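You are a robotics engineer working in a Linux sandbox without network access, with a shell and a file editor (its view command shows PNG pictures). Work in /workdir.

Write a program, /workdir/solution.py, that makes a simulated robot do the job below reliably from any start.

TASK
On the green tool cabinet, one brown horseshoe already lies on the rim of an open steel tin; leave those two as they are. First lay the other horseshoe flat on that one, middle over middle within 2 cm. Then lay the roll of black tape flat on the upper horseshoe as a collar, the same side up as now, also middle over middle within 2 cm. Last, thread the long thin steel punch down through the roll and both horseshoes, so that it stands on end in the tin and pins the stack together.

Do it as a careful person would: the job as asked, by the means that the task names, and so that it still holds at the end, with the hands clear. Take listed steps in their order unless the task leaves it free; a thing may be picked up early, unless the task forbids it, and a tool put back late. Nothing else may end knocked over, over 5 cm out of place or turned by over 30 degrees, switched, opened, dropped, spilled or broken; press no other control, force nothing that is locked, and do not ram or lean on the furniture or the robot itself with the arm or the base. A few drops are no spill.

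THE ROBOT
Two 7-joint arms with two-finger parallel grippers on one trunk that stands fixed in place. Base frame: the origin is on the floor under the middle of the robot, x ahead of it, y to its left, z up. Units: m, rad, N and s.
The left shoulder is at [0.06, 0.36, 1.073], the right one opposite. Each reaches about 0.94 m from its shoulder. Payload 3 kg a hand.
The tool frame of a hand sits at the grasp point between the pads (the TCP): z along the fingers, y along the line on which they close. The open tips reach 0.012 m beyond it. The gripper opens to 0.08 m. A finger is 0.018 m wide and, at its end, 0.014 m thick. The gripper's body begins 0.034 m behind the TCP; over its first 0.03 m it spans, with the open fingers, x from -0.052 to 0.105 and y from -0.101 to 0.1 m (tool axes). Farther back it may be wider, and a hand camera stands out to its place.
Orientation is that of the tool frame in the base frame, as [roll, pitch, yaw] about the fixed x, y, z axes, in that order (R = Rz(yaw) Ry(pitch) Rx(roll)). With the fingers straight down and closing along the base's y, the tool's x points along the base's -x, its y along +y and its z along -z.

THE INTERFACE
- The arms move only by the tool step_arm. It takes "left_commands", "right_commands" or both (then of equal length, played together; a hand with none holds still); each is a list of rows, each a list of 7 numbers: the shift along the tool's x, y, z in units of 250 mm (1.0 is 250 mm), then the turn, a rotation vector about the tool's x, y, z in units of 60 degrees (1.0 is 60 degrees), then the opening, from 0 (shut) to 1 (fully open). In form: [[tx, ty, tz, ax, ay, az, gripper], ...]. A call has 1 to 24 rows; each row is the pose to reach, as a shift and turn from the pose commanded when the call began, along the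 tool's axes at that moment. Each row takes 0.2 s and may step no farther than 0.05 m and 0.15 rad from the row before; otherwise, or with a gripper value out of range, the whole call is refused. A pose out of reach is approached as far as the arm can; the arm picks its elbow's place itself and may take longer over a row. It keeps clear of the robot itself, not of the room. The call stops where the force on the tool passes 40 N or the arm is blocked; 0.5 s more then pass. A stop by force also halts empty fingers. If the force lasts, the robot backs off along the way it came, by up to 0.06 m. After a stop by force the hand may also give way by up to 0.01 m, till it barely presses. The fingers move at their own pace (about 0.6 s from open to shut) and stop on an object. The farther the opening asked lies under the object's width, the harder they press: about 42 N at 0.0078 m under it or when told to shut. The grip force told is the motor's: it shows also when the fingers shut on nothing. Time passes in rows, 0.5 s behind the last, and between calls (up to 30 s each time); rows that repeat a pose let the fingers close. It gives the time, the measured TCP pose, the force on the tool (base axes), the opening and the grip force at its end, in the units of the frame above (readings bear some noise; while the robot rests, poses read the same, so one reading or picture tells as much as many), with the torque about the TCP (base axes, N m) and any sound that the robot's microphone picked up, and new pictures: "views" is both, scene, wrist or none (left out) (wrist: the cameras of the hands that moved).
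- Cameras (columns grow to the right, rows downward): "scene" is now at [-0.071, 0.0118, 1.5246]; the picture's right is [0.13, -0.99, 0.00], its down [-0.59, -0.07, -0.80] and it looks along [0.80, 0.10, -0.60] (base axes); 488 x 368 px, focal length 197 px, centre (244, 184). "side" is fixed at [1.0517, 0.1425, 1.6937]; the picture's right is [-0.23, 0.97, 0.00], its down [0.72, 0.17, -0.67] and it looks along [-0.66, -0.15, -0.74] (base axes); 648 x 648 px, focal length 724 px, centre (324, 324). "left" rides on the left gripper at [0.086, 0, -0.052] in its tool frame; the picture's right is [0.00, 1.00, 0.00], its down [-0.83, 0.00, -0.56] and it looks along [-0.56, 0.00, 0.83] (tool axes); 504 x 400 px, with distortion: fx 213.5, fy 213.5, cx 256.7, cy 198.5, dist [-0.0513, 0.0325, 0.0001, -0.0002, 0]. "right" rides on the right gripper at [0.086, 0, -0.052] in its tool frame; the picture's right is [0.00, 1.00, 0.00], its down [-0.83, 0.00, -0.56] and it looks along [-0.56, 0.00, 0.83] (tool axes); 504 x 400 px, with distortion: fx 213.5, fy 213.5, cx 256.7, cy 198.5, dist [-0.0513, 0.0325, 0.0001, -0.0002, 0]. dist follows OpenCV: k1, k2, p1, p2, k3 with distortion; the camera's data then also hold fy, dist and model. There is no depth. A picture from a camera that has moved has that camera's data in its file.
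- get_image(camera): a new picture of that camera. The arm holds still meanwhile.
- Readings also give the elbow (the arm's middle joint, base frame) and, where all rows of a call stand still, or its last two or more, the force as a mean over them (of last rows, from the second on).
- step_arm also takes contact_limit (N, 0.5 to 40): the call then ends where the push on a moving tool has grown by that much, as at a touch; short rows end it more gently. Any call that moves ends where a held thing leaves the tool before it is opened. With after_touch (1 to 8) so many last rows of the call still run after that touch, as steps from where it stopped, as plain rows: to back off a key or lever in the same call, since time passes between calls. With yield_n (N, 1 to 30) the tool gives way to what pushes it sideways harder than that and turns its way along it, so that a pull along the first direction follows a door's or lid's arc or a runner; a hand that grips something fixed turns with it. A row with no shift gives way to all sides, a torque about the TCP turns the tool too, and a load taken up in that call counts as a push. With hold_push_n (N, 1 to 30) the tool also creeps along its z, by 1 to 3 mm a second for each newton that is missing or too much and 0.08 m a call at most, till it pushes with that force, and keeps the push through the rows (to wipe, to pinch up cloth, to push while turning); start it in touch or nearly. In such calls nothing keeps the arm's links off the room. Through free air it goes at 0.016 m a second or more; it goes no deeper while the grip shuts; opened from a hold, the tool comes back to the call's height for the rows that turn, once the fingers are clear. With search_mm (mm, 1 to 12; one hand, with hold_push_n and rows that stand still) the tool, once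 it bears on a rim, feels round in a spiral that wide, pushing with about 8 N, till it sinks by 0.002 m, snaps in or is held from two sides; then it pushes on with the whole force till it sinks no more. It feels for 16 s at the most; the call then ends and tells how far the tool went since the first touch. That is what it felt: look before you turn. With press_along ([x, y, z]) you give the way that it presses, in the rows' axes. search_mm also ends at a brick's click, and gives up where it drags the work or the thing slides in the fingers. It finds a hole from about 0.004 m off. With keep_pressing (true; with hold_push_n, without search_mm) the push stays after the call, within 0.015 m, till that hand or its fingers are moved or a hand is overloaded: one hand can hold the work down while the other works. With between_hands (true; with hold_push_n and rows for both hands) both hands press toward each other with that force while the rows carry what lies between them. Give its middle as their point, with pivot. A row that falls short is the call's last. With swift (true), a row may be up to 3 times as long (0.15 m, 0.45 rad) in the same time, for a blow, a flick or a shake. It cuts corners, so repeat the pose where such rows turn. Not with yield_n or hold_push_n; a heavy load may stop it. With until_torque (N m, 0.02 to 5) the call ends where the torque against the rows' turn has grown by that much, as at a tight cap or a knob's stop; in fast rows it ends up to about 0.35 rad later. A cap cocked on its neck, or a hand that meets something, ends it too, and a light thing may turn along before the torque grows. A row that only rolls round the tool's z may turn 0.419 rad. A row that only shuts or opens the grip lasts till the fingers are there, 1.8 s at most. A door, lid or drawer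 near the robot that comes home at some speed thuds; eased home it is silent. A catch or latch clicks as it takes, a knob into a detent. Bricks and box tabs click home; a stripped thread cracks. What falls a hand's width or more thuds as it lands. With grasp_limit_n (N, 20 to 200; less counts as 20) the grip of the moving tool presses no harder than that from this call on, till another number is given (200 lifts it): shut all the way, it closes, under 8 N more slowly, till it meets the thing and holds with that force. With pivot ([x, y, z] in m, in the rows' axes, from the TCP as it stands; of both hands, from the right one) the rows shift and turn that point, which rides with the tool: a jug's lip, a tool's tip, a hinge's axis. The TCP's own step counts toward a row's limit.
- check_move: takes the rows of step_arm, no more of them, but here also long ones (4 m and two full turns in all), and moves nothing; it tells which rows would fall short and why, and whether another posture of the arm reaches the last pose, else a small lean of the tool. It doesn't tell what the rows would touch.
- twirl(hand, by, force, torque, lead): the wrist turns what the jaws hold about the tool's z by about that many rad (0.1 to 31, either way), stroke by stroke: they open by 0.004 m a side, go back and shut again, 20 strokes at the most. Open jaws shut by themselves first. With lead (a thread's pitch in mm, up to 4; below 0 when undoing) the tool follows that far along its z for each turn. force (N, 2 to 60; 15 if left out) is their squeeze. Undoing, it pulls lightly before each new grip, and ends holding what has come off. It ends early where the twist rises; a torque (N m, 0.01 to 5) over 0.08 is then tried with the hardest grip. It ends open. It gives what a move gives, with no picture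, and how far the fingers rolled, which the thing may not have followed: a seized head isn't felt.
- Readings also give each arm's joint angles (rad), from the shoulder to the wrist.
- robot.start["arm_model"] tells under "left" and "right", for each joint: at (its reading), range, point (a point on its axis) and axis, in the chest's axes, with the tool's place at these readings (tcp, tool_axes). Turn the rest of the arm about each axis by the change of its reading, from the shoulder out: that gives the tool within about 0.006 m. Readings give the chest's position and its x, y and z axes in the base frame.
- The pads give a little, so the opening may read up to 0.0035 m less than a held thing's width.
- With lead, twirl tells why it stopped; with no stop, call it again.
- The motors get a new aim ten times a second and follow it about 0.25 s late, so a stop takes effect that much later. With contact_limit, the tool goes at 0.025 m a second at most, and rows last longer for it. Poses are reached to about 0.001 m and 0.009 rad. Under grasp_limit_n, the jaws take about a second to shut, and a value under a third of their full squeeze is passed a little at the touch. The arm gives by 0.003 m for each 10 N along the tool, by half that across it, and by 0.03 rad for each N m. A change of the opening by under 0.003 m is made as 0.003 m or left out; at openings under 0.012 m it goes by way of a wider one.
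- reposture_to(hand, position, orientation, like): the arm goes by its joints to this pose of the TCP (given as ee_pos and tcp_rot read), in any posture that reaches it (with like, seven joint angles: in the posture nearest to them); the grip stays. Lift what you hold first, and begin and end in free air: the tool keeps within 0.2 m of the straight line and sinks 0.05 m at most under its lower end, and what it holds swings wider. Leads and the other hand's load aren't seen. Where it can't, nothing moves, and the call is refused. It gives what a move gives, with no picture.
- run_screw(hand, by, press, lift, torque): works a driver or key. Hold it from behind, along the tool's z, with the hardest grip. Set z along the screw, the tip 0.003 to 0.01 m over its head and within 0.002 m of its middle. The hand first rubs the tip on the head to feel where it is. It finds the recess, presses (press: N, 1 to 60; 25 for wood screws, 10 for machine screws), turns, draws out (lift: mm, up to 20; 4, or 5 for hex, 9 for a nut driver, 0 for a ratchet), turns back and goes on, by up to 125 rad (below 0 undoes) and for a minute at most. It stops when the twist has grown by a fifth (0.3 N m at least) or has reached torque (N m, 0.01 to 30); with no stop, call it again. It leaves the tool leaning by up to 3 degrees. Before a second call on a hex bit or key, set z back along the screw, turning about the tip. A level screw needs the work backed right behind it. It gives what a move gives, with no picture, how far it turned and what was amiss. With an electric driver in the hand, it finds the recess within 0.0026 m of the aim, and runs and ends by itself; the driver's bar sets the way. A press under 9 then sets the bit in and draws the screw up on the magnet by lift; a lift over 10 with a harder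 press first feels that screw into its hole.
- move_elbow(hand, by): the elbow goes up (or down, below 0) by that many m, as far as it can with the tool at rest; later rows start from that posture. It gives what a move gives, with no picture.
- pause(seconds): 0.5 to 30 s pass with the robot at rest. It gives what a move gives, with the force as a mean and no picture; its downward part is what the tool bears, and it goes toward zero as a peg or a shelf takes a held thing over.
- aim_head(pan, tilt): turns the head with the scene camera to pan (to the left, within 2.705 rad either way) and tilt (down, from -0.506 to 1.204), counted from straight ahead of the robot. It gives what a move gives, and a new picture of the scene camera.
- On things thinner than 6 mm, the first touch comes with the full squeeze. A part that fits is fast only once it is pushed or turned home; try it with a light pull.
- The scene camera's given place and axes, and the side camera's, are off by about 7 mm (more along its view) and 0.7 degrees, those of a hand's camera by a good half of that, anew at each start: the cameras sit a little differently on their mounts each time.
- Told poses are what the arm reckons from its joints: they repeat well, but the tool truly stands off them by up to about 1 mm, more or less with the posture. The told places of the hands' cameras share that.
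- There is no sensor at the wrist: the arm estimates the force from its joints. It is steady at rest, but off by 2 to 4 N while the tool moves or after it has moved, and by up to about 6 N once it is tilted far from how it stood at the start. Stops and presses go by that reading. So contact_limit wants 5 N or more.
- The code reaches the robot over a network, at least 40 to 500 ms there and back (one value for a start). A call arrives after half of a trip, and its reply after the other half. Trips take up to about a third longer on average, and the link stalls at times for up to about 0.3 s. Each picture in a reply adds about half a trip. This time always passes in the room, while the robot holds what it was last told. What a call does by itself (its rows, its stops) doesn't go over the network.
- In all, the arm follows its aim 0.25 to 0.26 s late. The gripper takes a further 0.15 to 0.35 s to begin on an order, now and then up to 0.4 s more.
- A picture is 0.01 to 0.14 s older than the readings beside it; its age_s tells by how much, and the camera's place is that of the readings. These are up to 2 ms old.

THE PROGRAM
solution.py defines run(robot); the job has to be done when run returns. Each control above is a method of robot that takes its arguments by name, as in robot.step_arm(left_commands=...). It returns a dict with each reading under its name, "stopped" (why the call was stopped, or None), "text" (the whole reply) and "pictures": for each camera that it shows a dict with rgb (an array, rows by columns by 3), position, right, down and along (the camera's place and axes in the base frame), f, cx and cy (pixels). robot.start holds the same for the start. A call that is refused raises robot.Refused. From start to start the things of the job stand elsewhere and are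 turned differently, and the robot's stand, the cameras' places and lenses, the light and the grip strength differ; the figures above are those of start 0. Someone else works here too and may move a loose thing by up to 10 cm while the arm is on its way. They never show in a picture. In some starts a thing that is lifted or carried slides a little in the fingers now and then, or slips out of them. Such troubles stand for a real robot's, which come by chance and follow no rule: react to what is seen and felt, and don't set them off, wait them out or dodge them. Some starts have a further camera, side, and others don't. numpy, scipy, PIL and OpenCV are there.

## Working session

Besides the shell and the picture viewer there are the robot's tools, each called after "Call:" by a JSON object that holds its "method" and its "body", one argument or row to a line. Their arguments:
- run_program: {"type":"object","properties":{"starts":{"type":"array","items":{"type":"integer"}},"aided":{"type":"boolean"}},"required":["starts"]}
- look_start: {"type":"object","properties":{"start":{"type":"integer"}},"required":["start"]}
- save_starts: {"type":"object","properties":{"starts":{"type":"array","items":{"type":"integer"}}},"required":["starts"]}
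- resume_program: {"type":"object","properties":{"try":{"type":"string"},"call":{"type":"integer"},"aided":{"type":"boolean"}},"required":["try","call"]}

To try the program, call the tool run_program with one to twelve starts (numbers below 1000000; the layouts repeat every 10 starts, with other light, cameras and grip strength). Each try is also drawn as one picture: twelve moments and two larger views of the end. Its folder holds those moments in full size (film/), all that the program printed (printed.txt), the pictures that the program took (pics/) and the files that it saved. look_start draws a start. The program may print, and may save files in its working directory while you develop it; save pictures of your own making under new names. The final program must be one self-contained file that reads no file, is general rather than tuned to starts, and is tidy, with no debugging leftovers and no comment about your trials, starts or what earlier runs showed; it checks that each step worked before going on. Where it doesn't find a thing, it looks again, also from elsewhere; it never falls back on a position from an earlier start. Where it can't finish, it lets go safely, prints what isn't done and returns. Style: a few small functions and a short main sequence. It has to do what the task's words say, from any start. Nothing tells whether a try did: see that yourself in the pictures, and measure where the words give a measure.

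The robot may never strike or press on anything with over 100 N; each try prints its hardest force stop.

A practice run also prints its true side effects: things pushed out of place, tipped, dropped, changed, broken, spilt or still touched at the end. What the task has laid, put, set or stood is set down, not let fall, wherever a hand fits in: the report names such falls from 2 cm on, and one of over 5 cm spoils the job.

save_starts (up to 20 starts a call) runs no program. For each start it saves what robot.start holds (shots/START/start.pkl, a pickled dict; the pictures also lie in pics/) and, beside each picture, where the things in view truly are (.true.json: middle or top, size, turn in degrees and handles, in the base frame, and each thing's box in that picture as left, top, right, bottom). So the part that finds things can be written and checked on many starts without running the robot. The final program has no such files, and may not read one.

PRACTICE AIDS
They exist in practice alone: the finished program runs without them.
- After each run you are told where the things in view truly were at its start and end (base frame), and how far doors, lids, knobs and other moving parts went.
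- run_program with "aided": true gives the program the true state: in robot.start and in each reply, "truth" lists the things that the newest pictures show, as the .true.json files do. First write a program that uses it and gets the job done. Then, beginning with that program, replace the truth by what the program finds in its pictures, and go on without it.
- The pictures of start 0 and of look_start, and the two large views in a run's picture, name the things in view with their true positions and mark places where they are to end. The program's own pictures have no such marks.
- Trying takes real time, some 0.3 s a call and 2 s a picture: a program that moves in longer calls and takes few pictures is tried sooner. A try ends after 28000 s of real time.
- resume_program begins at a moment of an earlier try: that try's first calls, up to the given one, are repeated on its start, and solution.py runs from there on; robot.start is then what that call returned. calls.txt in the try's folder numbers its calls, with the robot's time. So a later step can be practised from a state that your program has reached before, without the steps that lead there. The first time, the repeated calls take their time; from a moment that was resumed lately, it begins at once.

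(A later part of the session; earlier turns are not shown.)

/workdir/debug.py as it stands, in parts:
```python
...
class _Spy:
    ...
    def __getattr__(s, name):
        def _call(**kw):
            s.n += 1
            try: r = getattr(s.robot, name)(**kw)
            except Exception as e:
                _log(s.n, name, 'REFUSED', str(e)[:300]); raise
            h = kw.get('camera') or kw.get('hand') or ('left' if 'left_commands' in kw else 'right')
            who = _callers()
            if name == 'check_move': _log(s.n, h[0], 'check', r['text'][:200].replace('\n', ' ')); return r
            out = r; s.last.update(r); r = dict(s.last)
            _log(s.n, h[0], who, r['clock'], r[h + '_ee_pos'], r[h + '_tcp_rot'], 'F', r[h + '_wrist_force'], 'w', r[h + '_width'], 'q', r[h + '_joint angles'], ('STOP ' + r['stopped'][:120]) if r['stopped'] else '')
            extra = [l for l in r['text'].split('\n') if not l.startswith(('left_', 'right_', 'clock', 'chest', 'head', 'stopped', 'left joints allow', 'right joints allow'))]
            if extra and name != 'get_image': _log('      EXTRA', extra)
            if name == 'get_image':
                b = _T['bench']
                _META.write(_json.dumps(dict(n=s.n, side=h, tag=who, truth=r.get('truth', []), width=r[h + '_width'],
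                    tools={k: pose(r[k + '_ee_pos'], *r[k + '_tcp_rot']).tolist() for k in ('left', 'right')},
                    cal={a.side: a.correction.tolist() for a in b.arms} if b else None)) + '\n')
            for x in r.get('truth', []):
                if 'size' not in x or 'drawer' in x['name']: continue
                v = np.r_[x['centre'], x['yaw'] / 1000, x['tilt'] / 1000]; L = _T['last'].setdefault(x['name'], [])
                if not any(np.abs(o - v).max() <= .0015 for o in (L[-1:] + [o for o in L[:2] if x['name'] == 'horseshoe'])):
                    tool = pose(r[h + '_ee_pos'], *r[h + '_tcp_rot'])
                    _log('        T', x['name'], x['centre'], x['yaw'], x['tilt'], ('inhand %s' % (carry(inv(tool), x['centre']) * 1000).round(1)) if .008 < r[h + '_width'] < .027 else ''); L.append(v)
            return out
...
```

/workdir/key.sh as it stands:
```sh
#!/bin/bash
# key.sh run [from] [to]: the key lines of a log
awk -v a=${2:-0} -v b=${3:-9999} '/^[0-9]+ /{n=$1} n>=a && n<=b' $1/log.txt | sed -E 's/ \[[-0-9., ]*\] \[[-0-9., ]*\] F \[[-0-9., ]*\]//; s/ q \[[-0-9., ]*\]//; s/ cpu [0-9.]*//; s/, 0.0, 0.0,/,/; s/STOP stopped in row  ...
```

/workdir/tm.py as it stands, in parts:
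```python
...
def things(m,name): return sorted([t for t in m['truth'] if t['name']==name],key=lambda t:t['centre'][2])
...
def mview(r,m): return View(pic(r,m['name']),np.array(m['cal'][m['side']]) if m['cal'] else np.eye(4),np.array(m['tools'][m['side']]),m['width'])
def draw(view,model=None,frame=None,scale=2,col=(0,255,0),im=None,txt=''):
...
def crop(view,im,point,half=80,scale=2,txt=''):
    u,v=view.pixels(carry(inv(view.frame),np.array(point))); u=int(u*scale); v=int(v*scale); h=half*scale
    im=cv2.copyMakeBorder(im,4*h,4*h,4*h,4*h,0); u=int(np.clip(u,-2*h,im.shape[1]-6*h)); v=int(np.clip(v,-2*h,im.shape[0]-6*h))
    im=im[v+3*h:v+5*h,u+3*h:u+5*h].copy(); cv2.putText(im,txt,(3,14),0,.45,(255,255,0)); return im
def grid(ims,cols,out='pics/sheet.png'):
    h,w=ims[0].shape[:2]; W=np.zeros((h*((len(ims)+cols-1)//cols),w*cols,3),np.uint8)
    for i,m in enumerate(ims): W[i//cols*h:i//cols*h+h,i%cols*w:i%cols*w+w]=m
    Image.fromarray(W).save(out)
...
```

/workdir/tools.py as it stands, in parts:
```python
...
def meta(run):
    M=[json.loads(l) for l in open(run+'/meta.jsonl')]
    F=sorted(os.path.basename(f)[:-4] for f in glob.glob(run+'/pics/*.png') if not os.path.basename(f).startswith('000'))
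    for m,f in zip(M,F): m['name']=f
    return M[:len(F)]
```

View /workdir/runs/008_start29/film.png

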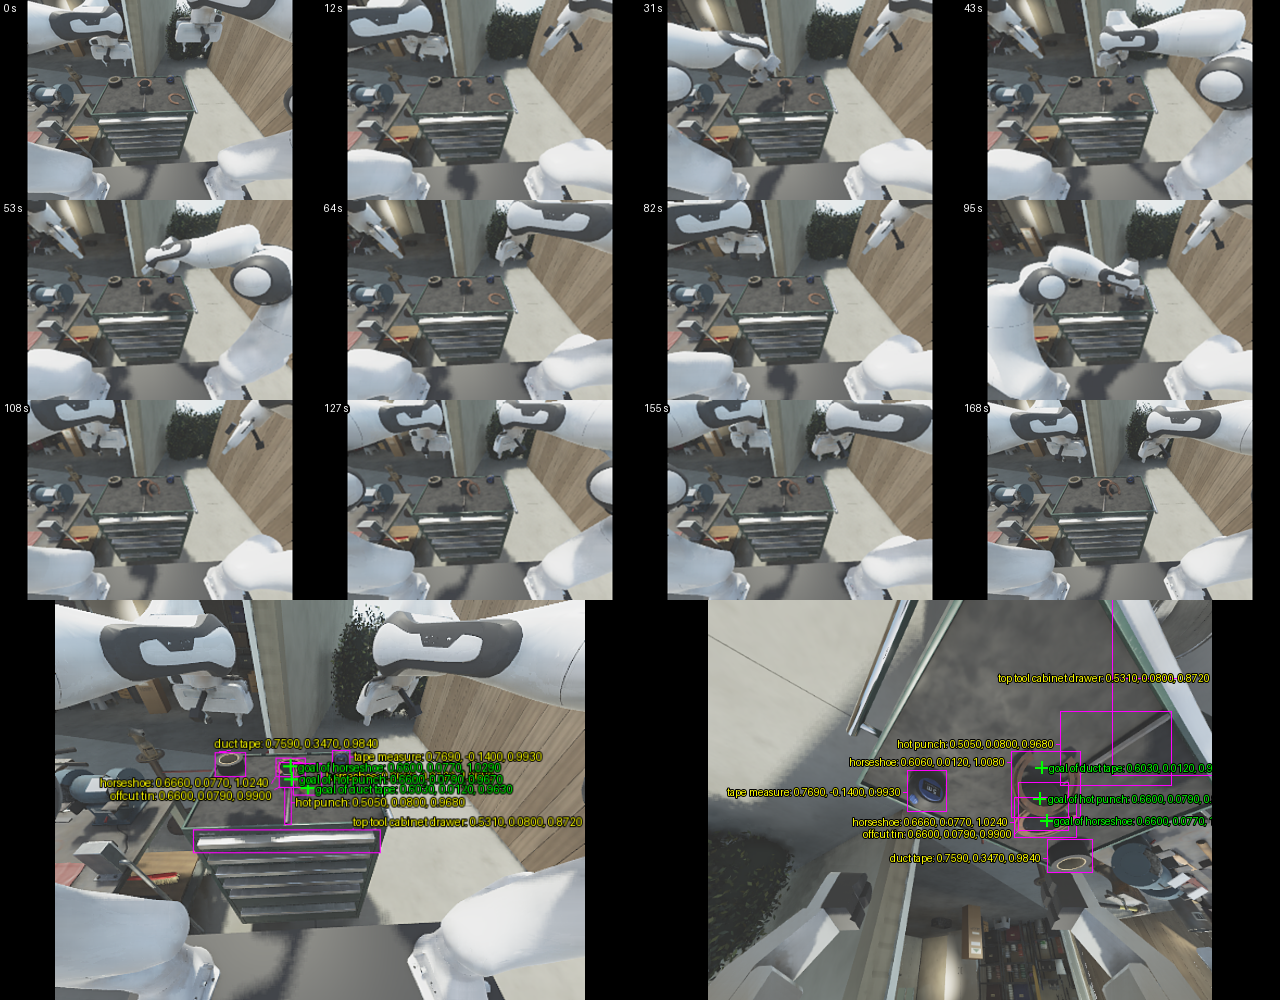

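```bash
cd /workdir && python - <<'E'
d=open('debug.py').read()
d=d.replace("(L[-1:] + [o for o in L[:2] if x['name'] == 'horseshoe'])","(L[-1:] if x['name'] != 'horseshoe' else L[-2:] + L[:2])")
open('debug.py','w').write(d)
E
for s in 22 25 27; do echo == $s; ./key.sh runs/008_start$s 33 | grep -v "^[0-9].*lower<pick\|^[0-9].*travel<" | awk '!seen[$0]++' | W=120 cut -c1-125 | grep -v "confirmed ('punch', 'yes'\|confirmed ('horseshoe', 'yes'\|confirmed ('roll', 'yes'"; done
```

```text
== 22
 * choose ('right', [486.5, -128.6, 973.8, 180.0, 0.0, -8.5], [664.7, -77.6, 1041.8, -180.0, 0.0, -136.6])
45 r grip<pick<lay<shoe_step 81.7 w 0.0204 
 T horseshoe [0.478, -0.173, 0.964] 43.0 0 inhand [-1.9 45.5 10.4]
46 r move<lay<shoe_step 83.8 w 0.0205 
 T horseshoe [0.478, -0.173, 1.057] 43.0 0 inhand [-1.1 45.9 10.2]
 * ring_in_hand ([3.1, 52.4, 6.1, -179.9, 0.0, -141.8], 'same')
48 r move<lay<shoe_step 88.8 w 0.0205 
 T horseshoe [0.634, -0.044, 1.055] -86.0 0 inhand [-2. 46.7 11.2]
50 r move<lay<shoe_step 90.5 w 0.0205 
 T horseshoe [0.635, -0.043, 1.052] -86.0 0 inhand [-2. 46. 11.]
51 r lower<lay<shoe_step 91.8 w 0.0205 
 T horseshoe [0.635, -0.044, 1.042] -86.0 0 inhand [-1.7 46. 10.7]
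52 r lower<lay<shoe_step 95.4 w 0.0205 STOP14 the force on the tool 
 T horseshoe [0.635, -0.044, 1.032] -86.0 0 inhand [-2. 45.7 11. ]
53 r grip<lay<shoe_step 96.9 w 0.0395 
54 r move<lay<shoe_step 98.4 w 0.0395 
 * confirmed ('horseshoe', 'NO', [572.5, 346.1, 968.3, 122.2], [0.11, 0.25], 0.069)
 * confirmed ('roll', 'NO', [589.9, -77.4, 1084.3, 176.5], [0.24, 0.71], 0.218)
 * choose ('left', [593.2, 287.6, 992.3, -180.0, 0.0, 85.2], [579.3, -39.7, 1068.3, 180.0, 0.0, 86.2])
71 l grip<pick<lay<roll_step 129.6 w 0.0204 
72 l move<lay<roll_step 130.9 w 0.0 STOP4 the held thing left th
 T duct tape [0.64, 0.286, 0.984] -128.0 0 
TROUBLE it slipped out of the fingers ['roll_step', 'lay', 'move', 'run', 'require']
73 l grip<let_go<let_go 132.7 w 0.0445 
 * confirmed ('roll', 'NO', [598.2, -89.2, 1084.3, -17.0], [0.24, 0.58], 0.156)
 * choose ('left', [629.6, 332.6, 992.3, -180.0, 0.0, -168.3], [620.2, 4.4, 1068.3, 180.0, 0.0, -172.0])
86 l grip<pick<lay<roll_step 153.4 w 0.0185 
 T duct tape [0.641, 0.288, 0.984] -127.0 0 inhand [ -0.9 -47.5 7.9]
87 l move<lay<roll_step 155.7 w 0.0185 
 T duct tape [0.641, 0.289, 1.085] -127.0 0 inhand [ -0.7 -47.3 7.5]
 * ring_in_hand ([-0.1, -48.0, -16.4, 179.8, 0.1, -129.7], 'same')
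89 l move<lay<roll_step 160.5 w 0.0185 
 T duct tape [0.626, -0.043, 1.086] -130.0 0 inhand [ -0.2 -47.5 8.2]
91 l move<lay<roll_step 162.1 w 0.0185 
 T duct tape [0.627, -0.042, 1.079] -130.0 0 inhand [ -0.5 -47.2 8. ]
92 l lower<lay<roll_step 163.2 w 0.0185 
 T duct tape [0.627, -0.042, 1.071] -130.0 0 inhand [ -0.1 -47.3 7.7]
93 l lower<lay<roll_step 166.3 w 0.0185 STOP12 the force on the tool 
 T duct tape [0.627, -0.042, 1.06] -130.0 0 inhand [ -0.6 -47.9 8.1]
94 l grip<lay<roll_step 167.8 w 0.0395 
95 l move<lay<roll_step 169.4 w 0.0395 
 * choose ('left', [443.8, 80.4, 976.8, 180.0, -35.0, -0.3], [556.7, 161.8, 1143.3, 180.0, 55.0, 122.7])
113 l grip<pick<thread<punch_step 197.2 w 0.0155 
114 l move<thread<punch_step 202.7 w 0.0155 
 T hot punch [0.56, 0.106, 1.063] -79.0 21 inhand [46.7 0.5 43.4]
115 l move<thread<punch_step 205.7 w 0.0155 
 T hot punch [0.561, 0.153, 1.08] -31.0 0 inhand [46.6 0.2 43.3]
 * punch_in_hand ([48.8, -1.8, 46.1, 179.8, -33.4, 0.7], 'theta 33.4', '')
118 l move<thread<punch_step 212.3 w 0.0155 
 T hot punch [0.647, -0.033, 1.208] -43.0 4 inhand [46.9 0.1 43.4]
 * punch_in_hand ([47.0, -5.0, 46.6, 179.3, -33.9, 1.1], 'theta 33.9', '')
121 l move<thread<punch_step 215.6 w 0.0155 
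 T hot punch [0.648, -0.032, 1.205] -44.0 5 inhand [47.3 -0.5 43.7]
122 l lower<thread<punch_step 221.2 w 0.0155 
 T hot punch [0.648, -0.033, 1.084] -43.0 5 inhand [48.9 -0.8 45.2]
123 l lower<thread<punch_step 222.6 w 0.0155 
 T hot punch [0.648, -0.032, 1.07] -43.0 5 inhand [48.8 -0.1 44.1]
124 l lower<thread<punch_step 226.5 w 0.0155 STOP16 the force on the tool 
 T hot punch [0.649, -0.032, 1.059] -43.0 5 inhand [48.6 0.2 44.1]
125 l grip<thread<punch_step 230.8 w 0.0606 
 T hot punch [0.651, -0.03, 1.059] -44.0 7 
126 l move<thread<punch_step 232.7 w 0.0606 
TROUBLE no hand can get at it ['punch_step', 'thread', '_new', 'choose']
 * confirmed ('punch', 'NO', [766.5, 455.2, 968.3, -109.9], [0.3, 0.46], 0.247)
== 25
 * confirmed ('roll', 'NO', [777.7, 150.9, 1008.4, 117.0], [0.75, 0.57], 0.38)
 * choose ('right', [710.6, -182.5, 973.9, 180.0, 0.0, 171.6], [698.8, -33.0, 1041.9, 180.0, 0.0, -58.7])
45 r grip<pick<lay<shoe_step 77.7 w 0.0218 
 T horseshoe [0.705, -0.227, 0.964] -8.0 0 inhand [ 0. -45.8 9.6]
46 r move<lay<shoe_step 79.7 w 0.0218 
 T horseshoe [0.706, -0.227, 1.057] -8.0 0 inhand [ -0.8 -46.2 9.9]
 * ring_in_hand ([0.1, -53.8, 5.2, 179.8, -0.0, 90.1], 'same')
48 r move<lay<shoe_step 84.9 w 0.0216 
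 T horseshoe [0.738, -0.009, 1.052] 121.0 1 inhand [ -0.1 -45.7 14.3]
 * ring_in_hand ([-9.2, -53.4, 18.0, 175.5, 2.8, 93.7], 'SLID from [0.1, -53.8, 5.2, 179.8, -0.0, 90.1]')
50 r move<lay<shoe_step 86.5 w 0.0216 
 T horseshoe [0.744, -0.017, 1.061] 125.0 5 inhand [ 0.3 -46.1 14.5]
51 r lower<lay<shoe_step 87.8 w 0.0216 
 T horseshoe [0.745, -0.017, 1.051] 125.0 5 inhand [ 0.6 -45.8 14.4]
52 r lower<lay<shoe_step 92.2 w 0.0216 
 T horseshoe [0.744, -0.017, 1.033] 125.0 1 inhand [ 0.1 -46.4 14.8]
TROUBLE there is nothing to set it on ['shoe_step', 'lay', 'lower', 'require']
53 r move<put_back<let_go<let_go 94.5 w 0.0 STOP8 the held thing left th
 T horseshoe [0.747, 0.006, 1.032] 114.0 0 
 T horseshoe [0.745, -0.005, 1.024] 171.0 0 
 T offcut tin [0.747, 0.0, 0.99] 171.0 0 
54 r grip<let_go<let_go 96.0 w 0.0437 
 * confirmed ('horseshoe', 'NO', [829.5, 70.1, 968.4, -12.9], [0.3, 0.27], 0.087)
 * choose ('right', [706.4, -16.6, 1041.9, 180.0, 0.0, -63.7], [698.8, -33.0, 1041.9, 180.0, 0.0, -58.7])
 * confirmed ('horseshoe', 'NO', [751.8, 8.7, 1036.4, -157.1], [0.61], 0.225)
TROUBLE it has moved ['shoe_step', 'lay', 'pick', 'require']
 * confirmed ('horseshoe', 'NO', [746.7, 0.8, 1028.4, -97.8], [0.54, 0.65], 0.277)
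 * confirmed ('horseshoe', 'NO', [751.8, 6.1, 1036.4, -154.8], [0.71, 0.68], 0.329)
TROUBLE the horseshoe on the tin is not to be seen ['shoe_step', 'require']
 * confirmed ('horseshoe', 'NO', [759.2, 7.2, 1028.4, -150.4], [0.75, 0.54], 0.301)
 * confirmed ('horseshoe', 'NO', [842.9, 74.3, 968.4, -177.0], [0.23, 0.28], 0.087)
 * choose ('left', [706.8, 27.7, 1041.9, 180.0, 0.0, 63.4], [695.2, 10.0, 1041.9, 180.0, 0.0, 69.4])
81 l grip<pick<lay<shoe_step 141.7 w 0.0203 
 T horseshoe [0.746, 0.008, 1.032] 115.0 0 inhand [-1.2 45.9 10.4]
 T horseshoe [0.745, -0.005, 1.024] 171.0 0 inhand [-13.2 51.1 18.4]
82 l move<lay<shoe_step 142.8 w 0.0203 
 T horseshoe [0.746, 0.008, 1.057] 115.0 0 inhand [-1.2 46.5 10.4]
 T horseshoe [0.745, -0.005, 1.024] 171.0 0 inhand [-13.3 51.6 43.4]
 T horseshoe [0.746, 0.008, 1.057] 116.0 0 inhand [-1.2 46.5 10.4]
 * ring_in_hand ([2.5, 52.1, 6.0, 179.9, 0.2, -141.7], 'same')
84 l move<lay<shoe_step 144.5 w 0.0203 
 T horseshoe [0.739, -0.007, 1.056] 123.0 0 inhand [-1.5 46.4 10.7]
 T horseshoe [0.745, -0.005, 1.024] 171.0 0 inhand [ 2.5 51. 42.7]
 T horseshoe [0.739, -0.007, 1.057] 123.0 0 inhand [-1.5 46.5 9.7]
86 l move<lay<shoe_step 145.9 w 0.0203 
 T horseshoe [0.738, -0.006, 1.052] 123.0 0 inhand [-1.2 45.8 10.7]
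 T horseshoe [0.745, -0.005, 1.024] 171.0 0 inhand [ 2.2 52. 38.7]
87 l lower<lay<shoe_step 147.1 w 0.0203 
 T horseshoe [0.738, -0.007, 1.041] 123.0 0 inhand [-0.7 46.3 10.8]
 T horseshoe [0.745, -0.005, 1.024] 171.0 0 inhand [ 3.6 52.2 27.8]
88 l lower<lay<shoe_step 150.6 w 0.0203 STOP14 the force on the tool 
 T horseshoe [0.738, -0.006, 1.032] 123.0 0 inhand [-0.8 46. 10.9]
 T horseshoe [0.745, -0.005, 1.024] 171.0 0 inhand [ 2.5 52.2 18.9]
89 l grip<lay<shoe_step 152.1 w 0.0403 
 T horseshoe [0.738, -0.006, 1.032] 123.0 0 
90 l move<lay<shoe_step 153.5 w 0.0403 
 * confirmed ('horseshoe', 'NO', [514.3, -76.0, 968.4, -87.1], [0.09, 0.16], 0.074)
 * confirmed ('roll', 'NO', [686.2, -42.2, 1084.4, -116.7], [0.25, 0.68], 0.182)
 * confirmed ('roll', 'NO', [777.6, 150.9, 1008.4, 29.6], [0.71, 0.58], 0.409)
TROUBLE it is not to be seen ['roll_step', 'lay', 'require']
 * confirmed ('roll', 'NO', [702.0, -45.4, 1084.4, 12.7], [0.15, 0.62], 0.177)
 * choose ('left', [732.8, 166.1, 992.4, 180.0, 0.0, 72.0], [704.6, 24.8, 1068.4, 180.0, 0.0, 57.8])
111 l grip<pick<lay<roll_step 188.8 w 0.0174 
 T horseshoe [0.738, -0.006, 1.032] 123.0 0 inhand [-162.3 56.5 -39. ]
 T horseshoe [0.745, -0.005, 1.024] 171.0 0 inhand [-159.2 62.9 -31. ]
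 T duct tape [0.778, 0.151, 0.984] 27.0 0 inhand [-0.6 46.6 9. ]
112 l move<lay<roll_step 190.8 w 0.0174 
 T horseshoe [0.738, -0.006, 1.032] 123.0 0 inhand [-161.4 56.7 61.7]
 T horseshoe [0.745, -0.005, 1.024] 171.0 0 inhand [-158.3 63.1 69.6]
 T duct tape [0.778, 0.15, 1.084] 27.0 0 inhand [-0.7 46.7 9.4]
 * ring_in_hand ([0.3, 48.1, -15.4, -180.0, -0.0, -109.8], 'same')
114 l move<lay<roll_step 193.5 w 0.0177 
 T horseshoe [0.736, -0.023, 1.032] 107.0 0 inhand [-23.5 53. 61.4]
 T horseshoe [0.743, -0.01, 1.024] 166.0 0 inhand [-8.8 52.1 69.5]
 T duct tape [0.743, 0.002, 1.06] 11.0 3 inhand [ 1.6 45.7 33.5]
 T offcut tin [0.746, -0.003, 0.99] 168.0 0 inhand [ -1.4 51. 103.5]
 * ring_in_hand ([4.8, 42.7, -4.0, -168.9, 10.1, -110.7], 'SLID from [0.3, 48.1, -15.4, -180.0, -0.0, -109.8]')
116 l move<lay<roll_step 195.3 w 0.0177 
 T horseshoe [0.738, -0.024, 1.032] 105.0 0 inhand [-36. 42.9 62.9]
 T horseshoe [0.743, -0.01, 1.024] 166.0 0 inhand [-23.9 38.3 73.8]
 T duct tape [0.753, -0.001, 1.069] 9.0 10 inhand [-0.5 45.5 33.7]
117 l lower<lay<roll_step 196.6 w 0.0174 STOP3 the force on the tool 
 T horseshoe [0.738, -0.024, 1.032] 106.0 0 inhand [-35.8 43. 59.1]
 T horseshoe [0.743, -0.01, 1.024] 166.0 0 inhand [-23.6 38.6 70. ]
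 T duct tape [0.752, -0.003, 1.065] 10.0 5 inhand [-3.4 45.8 33.3]
TROUBLE something is in the way ['roll_step', 'lay', 'lower', 'require']
118 l move<put_back<let_go<let_go 199.8 w 0.0 STOP14 the held thing left th
 T horseshoe [0.738, -0.024, 1.032] 106.0 0 
 T horseshoe [0.743, -0.01, 1.024] 166.0 0 
 T duct tape [0.695, 0.136, 0.984] 19.0 0 
119 l grip<let_go<let_go 201.3 w 0.0445 
 * confirmed ('roll', 'NO', [711.1, -51.2, 1084.4, 117.8], [0.12, 0.62], 0.162)
 * confirmed ('horseshoe', 'NO', [746.6, -21.4, 1036.4, 167.2], [0.66, 0.69], 0.327)
TROUBLE the horseshoes are not to be seen ['roll_step', 'require']
 * confirmed ('roll', 'NO', [707.7, -56.6, 1084.4, 130.4], [0.17, 0.54], 0.158)
 * choose ('left', [646.8, 132.0, 992.4, 180.0, 0.0, 94.6], [696.5, 10.1, 1068.4, 180.0, 0.0, 69.4])
136 l grip<pick<lay<roll_step 227.1 w 0.0174 
 T horseshoe [0.738, -0.024, 1.032] 106.0 0 inhand [-163.4 76.5 -39. ]
 T horseshoe [0.743, -0.01, 1.024] 166.0 0 inhand [-149.9 82.7 -31. ]
137 l move<lay<roll_step 229.1 w 0.0174 
 T horseshoe [0.738, -0.024, 1.032] 106.0 0 inhand [-163.2 77.6 62.2]
 T horseshoe [0.743, -0.01, 1.024] 166.0 0 inhand [-149.6 83.8 70.1]
 T duct tape [0.694, 0.136, 1.08] 20.0 0 inhand [-0.2 46.7 14. ]
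 * ring_in_hand ([-0.6, 46.6, -9.8, 179.7, -0.1, -63.5], 'SLID from [-0.6, 47.3, -15.6, 179.8, -0.1, -69.9]')
139 l move<lay<roll_step 231.7 w 0.0174 
 T horseshoe [0.738, -0.024, 1.032] 106.0 0 inhand [-18.3 47.9 66.8]
 T horseshoe [0.743, -0.01, 1.024] 166.0 0 inhand [-3.5 49.4 74.8]
 T duct tape [0.741, -0.006, 1.085] 1.0 0 inhand [-0.1 46.4 13.8]
 * ring_in_hand ([-0.6, 46.6, -9.8, 179.7, -0.1, -63.5], 'same')
141 l move<lay<roll_step 233.1 w 0.0174 
 T horseshoe [0.738, -0.024, 1.032] 106.0 0 inhand [-17.4 47. 63.2]
 T horseshoe [0.743, -0.01, 1.024] 166.0 0 inhand [-2.5 48.4 71. ]
 T duct tape [0.742, -0.007, 1.081] 1.0 1 inhand [-0.3 46.6 14. ]
142 l lower<lay<roll_step 234.3 w 0.0174 
 T horseshoe [0.738, -0.024, 1.032] 106.0 0 inhand [-17.7 48.7 52.8]
 T horseshoe [0.743, -0.01, 1.024] 166.0 0 inhand [-2.8 50.1 60.6]
 T duct tape [0.741, -0.006, 1.071] 0.0 1 inhand [ 0.1 46.9 13.6]
143 l lower<lay<roll_step 238.4 w 0.0174 STOP17 the force on the tool 
 T horseshoe [0.738, -0.024, 1.032] 106.0 0 inhand [-18.2 47.8 42.2]
 T horseshoe [0.743, -0.01, 1.024] 166.0 0 inhand [-3.4 49.3 50.2]
 T duct tape [0.741, -0.006, 1.06] 1.0 0 inhand [-0. 46.3 14.2]
144 l grip<lay<roll_step 239.8 w 0.0406 
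145 l move<lay<roll_step 241.3 w 0.0406 
 * choose ('right', [489.1, -18.9, 976.9, 180.0, -35.0, -0.0], [602.9, -64.1, 1143.4, 180.0, 55.0, -116.0])
163 r grip<pick<thread<punch_step 269.2 w 0.0156 
 T horseshoe [0.738, -0.024, 1.032] 106.0 0 inhand [241.3 3.5 101.3]
 T horseshoe [0.743, -0.01, 1.024] 166.0 0 inhand [240.8 -10.5 110.6]
164 r move<thread<punch_step 274.6 w 0.0156 
 T horseshoe [0.738, -0.024, 1.032] 106.0 0 inhand [ 99.9 -127.8 43.4]
 T horseshoe [0.743, -0.01, 1.024] 166.0 0 inhand [ 95.1 -136.7 56.8]
 T hot punch [0.605, -0.025, 1.056] 135.0 19 inhand [55.2 -0.3 47.5]
165 r move<thread<punch_step 277.3 w 0.0156 
 T horseshoe [0.738, -0.024, 1.032] 106.0 0 inhand [ 35.7 -103.3 140.9]
 T horseshoe [0.743, -0.01, 1.024] 166.0 0 inhand [ 33.7 -101.7 157.6]
 T hot punch [0.607, -0.057, 1.07] 90.0 1 inhand [55.2 0. 48. ]
 * punch_in_hand ([56.4, 1.5, 48.6, -179.8, -33.9, -0.3], 'theta 33.9', '')
168 r move<thread<punch_step 283.1 w 0.0156 
 T horseshoe [0.738, -0.024, 1.032] 106.0 0 inhand [209.9 3. 131.7]
 T horseshoe [0.743, -0.01, 1.024] 166.0 0 inhand [208.4 4.3 148.5]
 T hot punch [0.76, -0.017, 1.206] 89.0 4 inhand [55.5 -0.6 48.2]
 * punch_in_hand ([55.2, 3.1, 49.4, 179.7, -34.4, -0.4], 'theta 34.4', '')
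171 r move<thread<punch_step 286.2 w 0.0156 
 T horseshoe [0.738, -0.024, 1.032] 106.0 0 inhand [206.6 3.2 132.6]
 T horseshoe [0.743, -0.01, 1.024] 166.0 0 inhand [205. 4.8 149.3]
 T hot punch [0.76, -0.018, 1.204] 88.0 4 inhand [55.4 -0.1 47.6]
172 r lower<thread<punch_step 291.6 w 0.0156 
 T horseshoe [0.738, -0.024, 1.032] 106.0 0 inhand [110.4 11.8 66.8]
 T horseshoe [0.743, -0.01, 1.024] 166.0 0 inhand [108.8 13.4 83.5]
 T hot punch [0.76, -0.018, 1.087] 88.0 4 inhand [55.2 -0.5 47.9]
173 r lower<thread<punch_step 292.9 w 0.0156 
 T horseshoe [0.738, -0.024, 1.032] 106.0 0 inhand [97.8 13.9 57.9]
 T horseshoe [0.743, -0.01, 1.024] 166.0 0 inhand [96.2 15.4 74.6]
 T hot punch [0.761, -0.018, 1.072] 89.0 4 inhand [54.7 -0.6 47.8]
174 r lower<thread<punch_step 297.2 w 0.0156 STOP18 the force on the tool 
 T horseshoe [0.738, -0.024, 1.032] 106.0 0 inhand [86.8 14.8 51.5]
 T horseshoe [0.743, -0.01, 1.024] 166.0 0 inhand [85.2 16.3 68.3]
 T hot punch [0.76, -0.019, 1.059] 89.0 4 inhand [55.2 -0.3 47.8]
175 r grip<thread<punch_step 301.2 w 0.0606 
 T hot punch [0.765, -0.02, 1.059] 88.0 7 
176 r move<thread<punch_step 303.1 w 0.0606 
TROUBLE there is no room for the fingers ['punch_step', 'thread', '_new', 'choose', 'punch_plans', 'require']
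TROUBLE no hand can get at it ['punch_step', 'thread', '_new', 'choose']
 * confirmed ('roll', 'NO', [739.8, -6.3, 1084.4, 85.5], [0.62, 0.67], 0.368)
TROUBLE the roll is not to be seen ['punch_step', 'require']
 * confirmed ('roll', 'NO', [739.9, -6.7, 1084.4, 29.8], [0.54, 0.68], 0.29)
== 27
 * choose ('left', [582.1, -162.5, 973.4, 180.0, 0.0, 52.2], [687.1, 110.7, 1041.4, 180.0, 0.0, 69.4])
45 l grip<pick<lay<shoe_step 70.6 w 0.0207 
 T horseshoe [0.618, -0.192, 0.964] 102.0 0 inhand [-1.8 46.6 9.7]
46 l move<lay<shoe_step 72.6 w 0.0207 
 T horseshoe [0.618, -0.191, 1.057] 102.0 0 inhand [-0.9 46.2 9.2]
 * ring_in_hand ([3.3, 52.1, 5.8, 180.0, -0.2, -142.0], 'same')
48 l move<lay<shoe_step 76.6 w 0.0207 
 T horseshoe [0.729, 0.093, 1.057] 120.0 0 inhand [-1.6 46.2 9.6]
50 l move<lay<shoe_step 77.8 w 0.0207 
 T horseshoe [0.73, 0.094, 1.052] 120.0 0 inhand [-0.7 46.9 9.1]
51 l lower<lay<shoe_step 78.7 w 0.0207 
 T horseshoe [0.73, 0.093, 1.042] 120.0 0 inhand [-1.4 46. 9.4]
52 l lower<lay<shoe_step 82.2 w 0.0207 STOP15 the force on the tool 
 T horseshoe [0.73, 0.094, 1.032] 120.0 0 inhand [-1.2 46.4 9.8]
53 l grip<lay<shoe_step 83.6 w 0.0396 
54 l move<lay<shoe_step 85.0 w 0.0396 
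 * confirmed ('horseshoe', 'NO', [513.2, 7.1, 967.9, 79.1], [0.11, 0.09], 0.072)
 * confirmed ('roll', 'NO', [678.8, 38.3, 1083.9, -62.4], [0.08, 0.62], 0.187)
 * choose ('left', [572.0, 354.4, 991.9, 180.0, 0.0, 76.7], [691.4, 112.0, 1067.9, -180.0, 0.0, 70.7])
 T bench grinder plug [0.487, 0.75, 0.84] 90.0 90 
71 l grip<pick<lay<roll_step 112.9 w 0.0205 
 T duct tape [0.619, 0.343, 0.984] 76.0 0 inhand [-0.3 47.4 7.2]
72 l move<lay<roll_step 114.9 w 0.0205 
 T duct tape [0.619, 0.343, 1.085] 76.0 0 inhand [-0.2 47.1 7.3]
 * ring_in_hand ([-0.0, 47.7, -16.7, -179.9, 0.1, -40.0], 'same')
74 l move<lay<roll_step 118.6 w 0.0205 
 T duct tape [0.738, 0.097, 1.084] 70.0 0 inhand [ 0.1 47.7 7.9]
76 l move<lay<roll_step 119.9 w 0.0205 
 T duct tape [0.736, 0.096, 1.08] 70.0 0 inhand [ 0.4 46.6 7.4]
77 l lower<lay<roll_step 121.0 w 0.0205 
 T duct tape [0.736, 0.097, 1.069] 70.0 0 inhand [ 0.1 47.6 7.6]
78 l lower<lay<roll_step 124.4 w 0.0205 STOP14 the force on the tool 
 T duct tape [0.736, 0.096, 1.06] 70.0 0 inhand [-0.3 47.4 7.5]
79 l grip<lay<roll_step 125.6 w 0.0405 
80 l move<lay<roll_step 126.9 w 0.0405 
 * choose ('left', [486.9, 79.5, 976.4, 180.0, -35.0, -0.3], [599.2, 198.0, 1142.9, -180.0, 55.0, 127.8])
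98 l grip<pick<thread<punch_step 153.6 w 0.0154 
99 l move<thread<punch_step 159.0 w 0.0154 
 T hot punch [0.604, 0.129, 1.057] -80.0 20 inhand [48.4 0.3 47.2]
100 l move<thread<punch_step 161.9 w 0.0154 
 T hot punch [0.609, 0.187, 1.072] -25.0 4 inhand [49. -0. 52.3]
 * punch_in_hand ([52.6, 0.9, 55.6, -179.8, -38.9, -0.3], 'theta 38.9', '')
103 l move<thread<punch_step 167.6 w 0.0154 
 T hot punch [0.749, 0.105, 1.207] -29.0 4 inhand [50.5 -0.5 53.1]
 * punch_in_hand ([50.4, -2.3, 55.5, -179.7, -39.4, -0.5], 'theta 39.4', '')
106 l move<thread<punch_step 170.2 w 0.0154 
 T hot punch [0.751, 0.109, 1.206] -30.0 4 inhand [50. 0. 52.6]
107 l lower<thread<punch_step 175.6 w 0.0154 
 T hot punch [0.752, 0.108, 1.087] -30.0 4 inhand [50.6 -0.2 52.9]
108 l lower<thread<punch_step 176.8 w 0.0154 
 T hot punch [0.753, 0.108, 1.072] -30.0 3 inhand [50.2 0.3 52.9]
109 l lower<thread<punch_step 181.2 w 0.0154 STOP19 the force on the tool 
 T hot punch [0.751, 0.108, 1.059] -30.0 4 inhand [50.4 -0.1 52.7]
110 l grip<thread<punch_step 185.1 w 0.0607 
 T hot punch [0.757, 0.112, 1.058] -26.0 8 
111 l move<thread<punch_step 186.9 w 0.0607 
TROUBLE there is no room for the fingers ['punch_step', 'thread', '_new', 'choose', 'punch_plans', 'require']
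 * confirmed ('roll', 'NO', [735.4, 94.6, 1083.9, 166.0], [0.65, 0.68], 0.468)
TROUBLE the roll is not to be seen ['punch_step', 'require']
TROUBLE no hand can get at it ['punch_step', 'thread', '_new', 'choose']
 * confirmed ('roll', 'NO', [734.7, 95.4, 1083.9, -61.8], [0.67, 0.69], 0.454)
 * confirmed ('roll', 'NO', [734.6, 95.1, 1083.9, -144.6], [0.6, 0.72], 0.401)
 * confirmed ('roll', 'NO', [734.5, 94.6, 1083.9, 152.8], [0.6, 0.72], 0.432)
 * choose ('left', [776.4, 553.4, 976.4, 180.0, -35.0, -89.6], [621.1, 291.7, 1142.9, 180.0, 55.0, 137.6])
 * confirmed ('punch', 'NO', [773.9, 504.6, 967.9, -90.8], [0.3], 0.127)
TROUBLE it has moved ['punch_step', 'thread', 'pick', 'require']
```

```bash
cd /workdir && ./key.sh runs/008_start28 88 | awk '!seen[$0]++' | cut -c1-130 | grep -v "travel<" | head -50; grep -h -A1 "lower<thread.*STOP\|grip<thread" runs/008_start2[1248]/log.txt | grep -v "^--" | sed -E 's/ q \[[-0-9., ]*\]//' | cut -c1-330
```

```text
 * confirmed ('roll', 'NO', [681.7, 22.9, 1083.4, -66.0], [0.74, 0.68], 0.413)
TROUBLE the roll is not to be seen ['punch_step', 'require']
 * confirmed ('roll', 'NO', [681.7, 23.3, 1083.4, -18.7], [0.74, 0.71], 0.43)
 * confirmed ('roll', 'yes', [682.3, 22.6, 1083.4, -116.4], [0.88, 0.88], 0.59)
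 * confirmed ('punch', 'yes', [503.3, 28.8, 967.4, -0.3], [0.87, 0.98], 0.682)
 * choose ('left', [443.3, 29.1, 975.9, 180.0, -35.0, -0.3], [556.4, 148.2, 1142.4, 180.0, 55.0, 121.4])
 * confirmed ('punch', 'yes', [498.7, 30.6, 967.4, 0.2], [0.88], 0.616)
 * confirmed ('punch', 'yes', [499.2, 30.5, 967.4, 0.3], [0.8], 0.539)
104 l lower<pick<thread<punch_step 161.2 w 0.0441 
105 l lower<pick<thread<punch_step 162.5 w 0.0441 
106 l grip<pick<thread<punch_step 164.5 w 0.0156 
107 l move<thread<punch_step 170.1 w 0.0156 
 T hot punch [0.559, 0.087, 1.06] -79.0 20 inhand [49.7 0.7 44. ]
108 l move<thread<punch_step 172.9 w 0.0156 
 T hot punch [0.561, 0.142, 1.077] -32.0 0 inhand [48.6 0.4 43.8]
 * punch_in_hand ([50.4, -1.4, 45.9, -179.1, -34.3, -0.1], 'theta 34.3', '')
111 l move<thread<punch_step 179.1 w 0.0156 
 T hot punch [0.703, 0.034, 1.206] -36.0 4 inhand [49.6 0.9 43.8]
 * punch_in_hand ([48.1, -6.0, 41.9, -178.3, -37.3, -0.4], 'theta 37.3', '')
114 l move<thread<punch_step 182.2 w 0.0156 
 T hot punch [0.707, 0.035, 1.201] -35.0 4 inhand [49.6 0.7 44.3]
115 l lower<thread<punch_step 187.7 w 0.0156 
 T hot punch [0.706, 0.033, 1.082] -36.0 5 inhand [49.3 0.2 43.8]
116 l lower<thread<punch_step 188.9 w 0.0156 
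 T hot punch [0.705, 0.033, 1.067] -36.0 5 inhand [49. 0.4 43.8]
117 l lower<thread<punch_step 192.3 w 0.0156 STOP13 the force on the tool 
 T hot punch [0.706, 0.033, 1.059] -36.0 5 inhand [49.1 0.2 44. ]
118 l grip<thread<punch_step 196.3 w 0.0608 
 T duct tape [0.684, 0.02, 1.06] 18.0 0 
 T hot punch [0.675, 0.018, 1.047] 134.0 31 
119 l move<thread<punch_step 198.2 w 0.0608 
 * confirmed ('roll', 'yes', [682.5, 18.8, 1083.4, 120.5], [0.85, 0.83], 0.551)
 * confirmed ('punch', 'NO', [572.5, -0.9, 967.4, -84.6], [0.24, 0.21], 0.139)
134 l lower<thread<punch_step 233.9 [0.7642, 0.04, 1.1232] [-3.021, 0.932, 2.183] F [2.2, -1.7, -2.9] w 0.0156 STOP stopped in row 19 (left hand): the force on the tool changed by as much as was asked; the commanded pose now lies on the
        T hot punch [0.764, 0.032, 1.059] -33.0 4 inhand [47.7  0.5 43.7]
135 l grip<thread<punch_step 238.1 [0.7643, 0.0395, 1.1231] [-3.021, 0.932, 2.182] F [1.6, -2.5, -3.0] w 0.0608 
        T duct tape [0.744, 0.018, 1.06] -81.0 0 
124 l lower<thread<punch_step 226.5 [0.6509, -0.0209, 1.1237] [-2.983, 0.978, 2.045] F [3.0, 3.8, 1.4] w 0.0155 STOP stopped in row 16 (left hand): the force on the tool changed by as much as was asked; the commanded pose now lies on the
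        T hot punch [0.649, -0.032, 1.059] -43.0 5 inhand [48.6  0.2 44.1]
125 l grip<thread<punch_step 230.8 [0.6511, -0.0205, 1.1236] [-2.99, 0.971, 2.04] F [2.6, 3.9, -0.9] w 0.0606 
        T hot punch [0.651, -0.03, 1.059] -44.0 7 
109 l lower<thread<punch_step 208.2 [0.7045, 0.0636, 1.1223] [-3.016, 0.932, 2.166] F [-0.6, 3.9, 0.7] w 0.0156 STOP stopped in row 15 (left hand): the force on the tool changed by as much as was asked; the commanded pose now lies on the
        T hot punch [0.704, 0.054, 1.059] -35.0 4 inhand [46.2 -0.3 44.3]
110 l grip<thread<punch_step 212.6 [0.7046, 0.0639, 1.1221] [-3.016, 0.932, 2.166] F [-1.3, 3.2, 1.2] w 0.0605 
        T hot punch [0.705, 0.056, 1.059] -35.0 5 
117 l lower<thread<punch_step 192.3 [0.7074, 0.0395, 1.1246] [-3.031, 0.915, 2.143] F [1.5, -1.9, 2.6] w 0.0156 STOP stopped in row 13 (left hand): the force on the tool changed by as much as was asked; the commanded pose now lies on the
        T hot punch [0.706, 0.033, 1.059] -36.0 5 inhand [49.1  0.2 44. ]
118 l grip<thread<punch_step 196.3 [0.7074, 0.0396, 1.1246] [-3.032, 0.915, 2.145] F [1.0, -1.6, 3.1] w 0.0608 
        T duct tape [0.684, 0.02, 1.06] 18.0 0 
```

```bash
cd /workdir && cat >> tm.py <<'E'
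def surveys(r):
    M=[m for m in meta(r) if 'survey' in m['tag'] and 'get_bearings' not in m['tag']]
    return [(a,b) for a,b in zip(M,M[1:]) if a['side']=='left' and b['side']=='right' and b['n']-a['n']<4]
def both(a,b,name):
    T=things(a,name) 
    return T if len(T)>=len(things(b,name)) else things(b,name)
R8=sorted(glob.glob('runs/008_*'))+['runs/007_start20']
E
python - <<'E'
from tm import *
ims=[]
for r in R8[:8]:
    S=surveys(r)
    for a,b in (S[0],S[-1]):
        t=both(a,b,'duct tape')[0]
        for m in (a,b):
            v=mview(r,m); ims.append(crop(v,draw(v,scale=2),np.add(t['centre'],[0,0,.03]),46,2,r[-2:]+' %d'%m['n']))
grid(ims,8)
E
```

```text
(no output)
```

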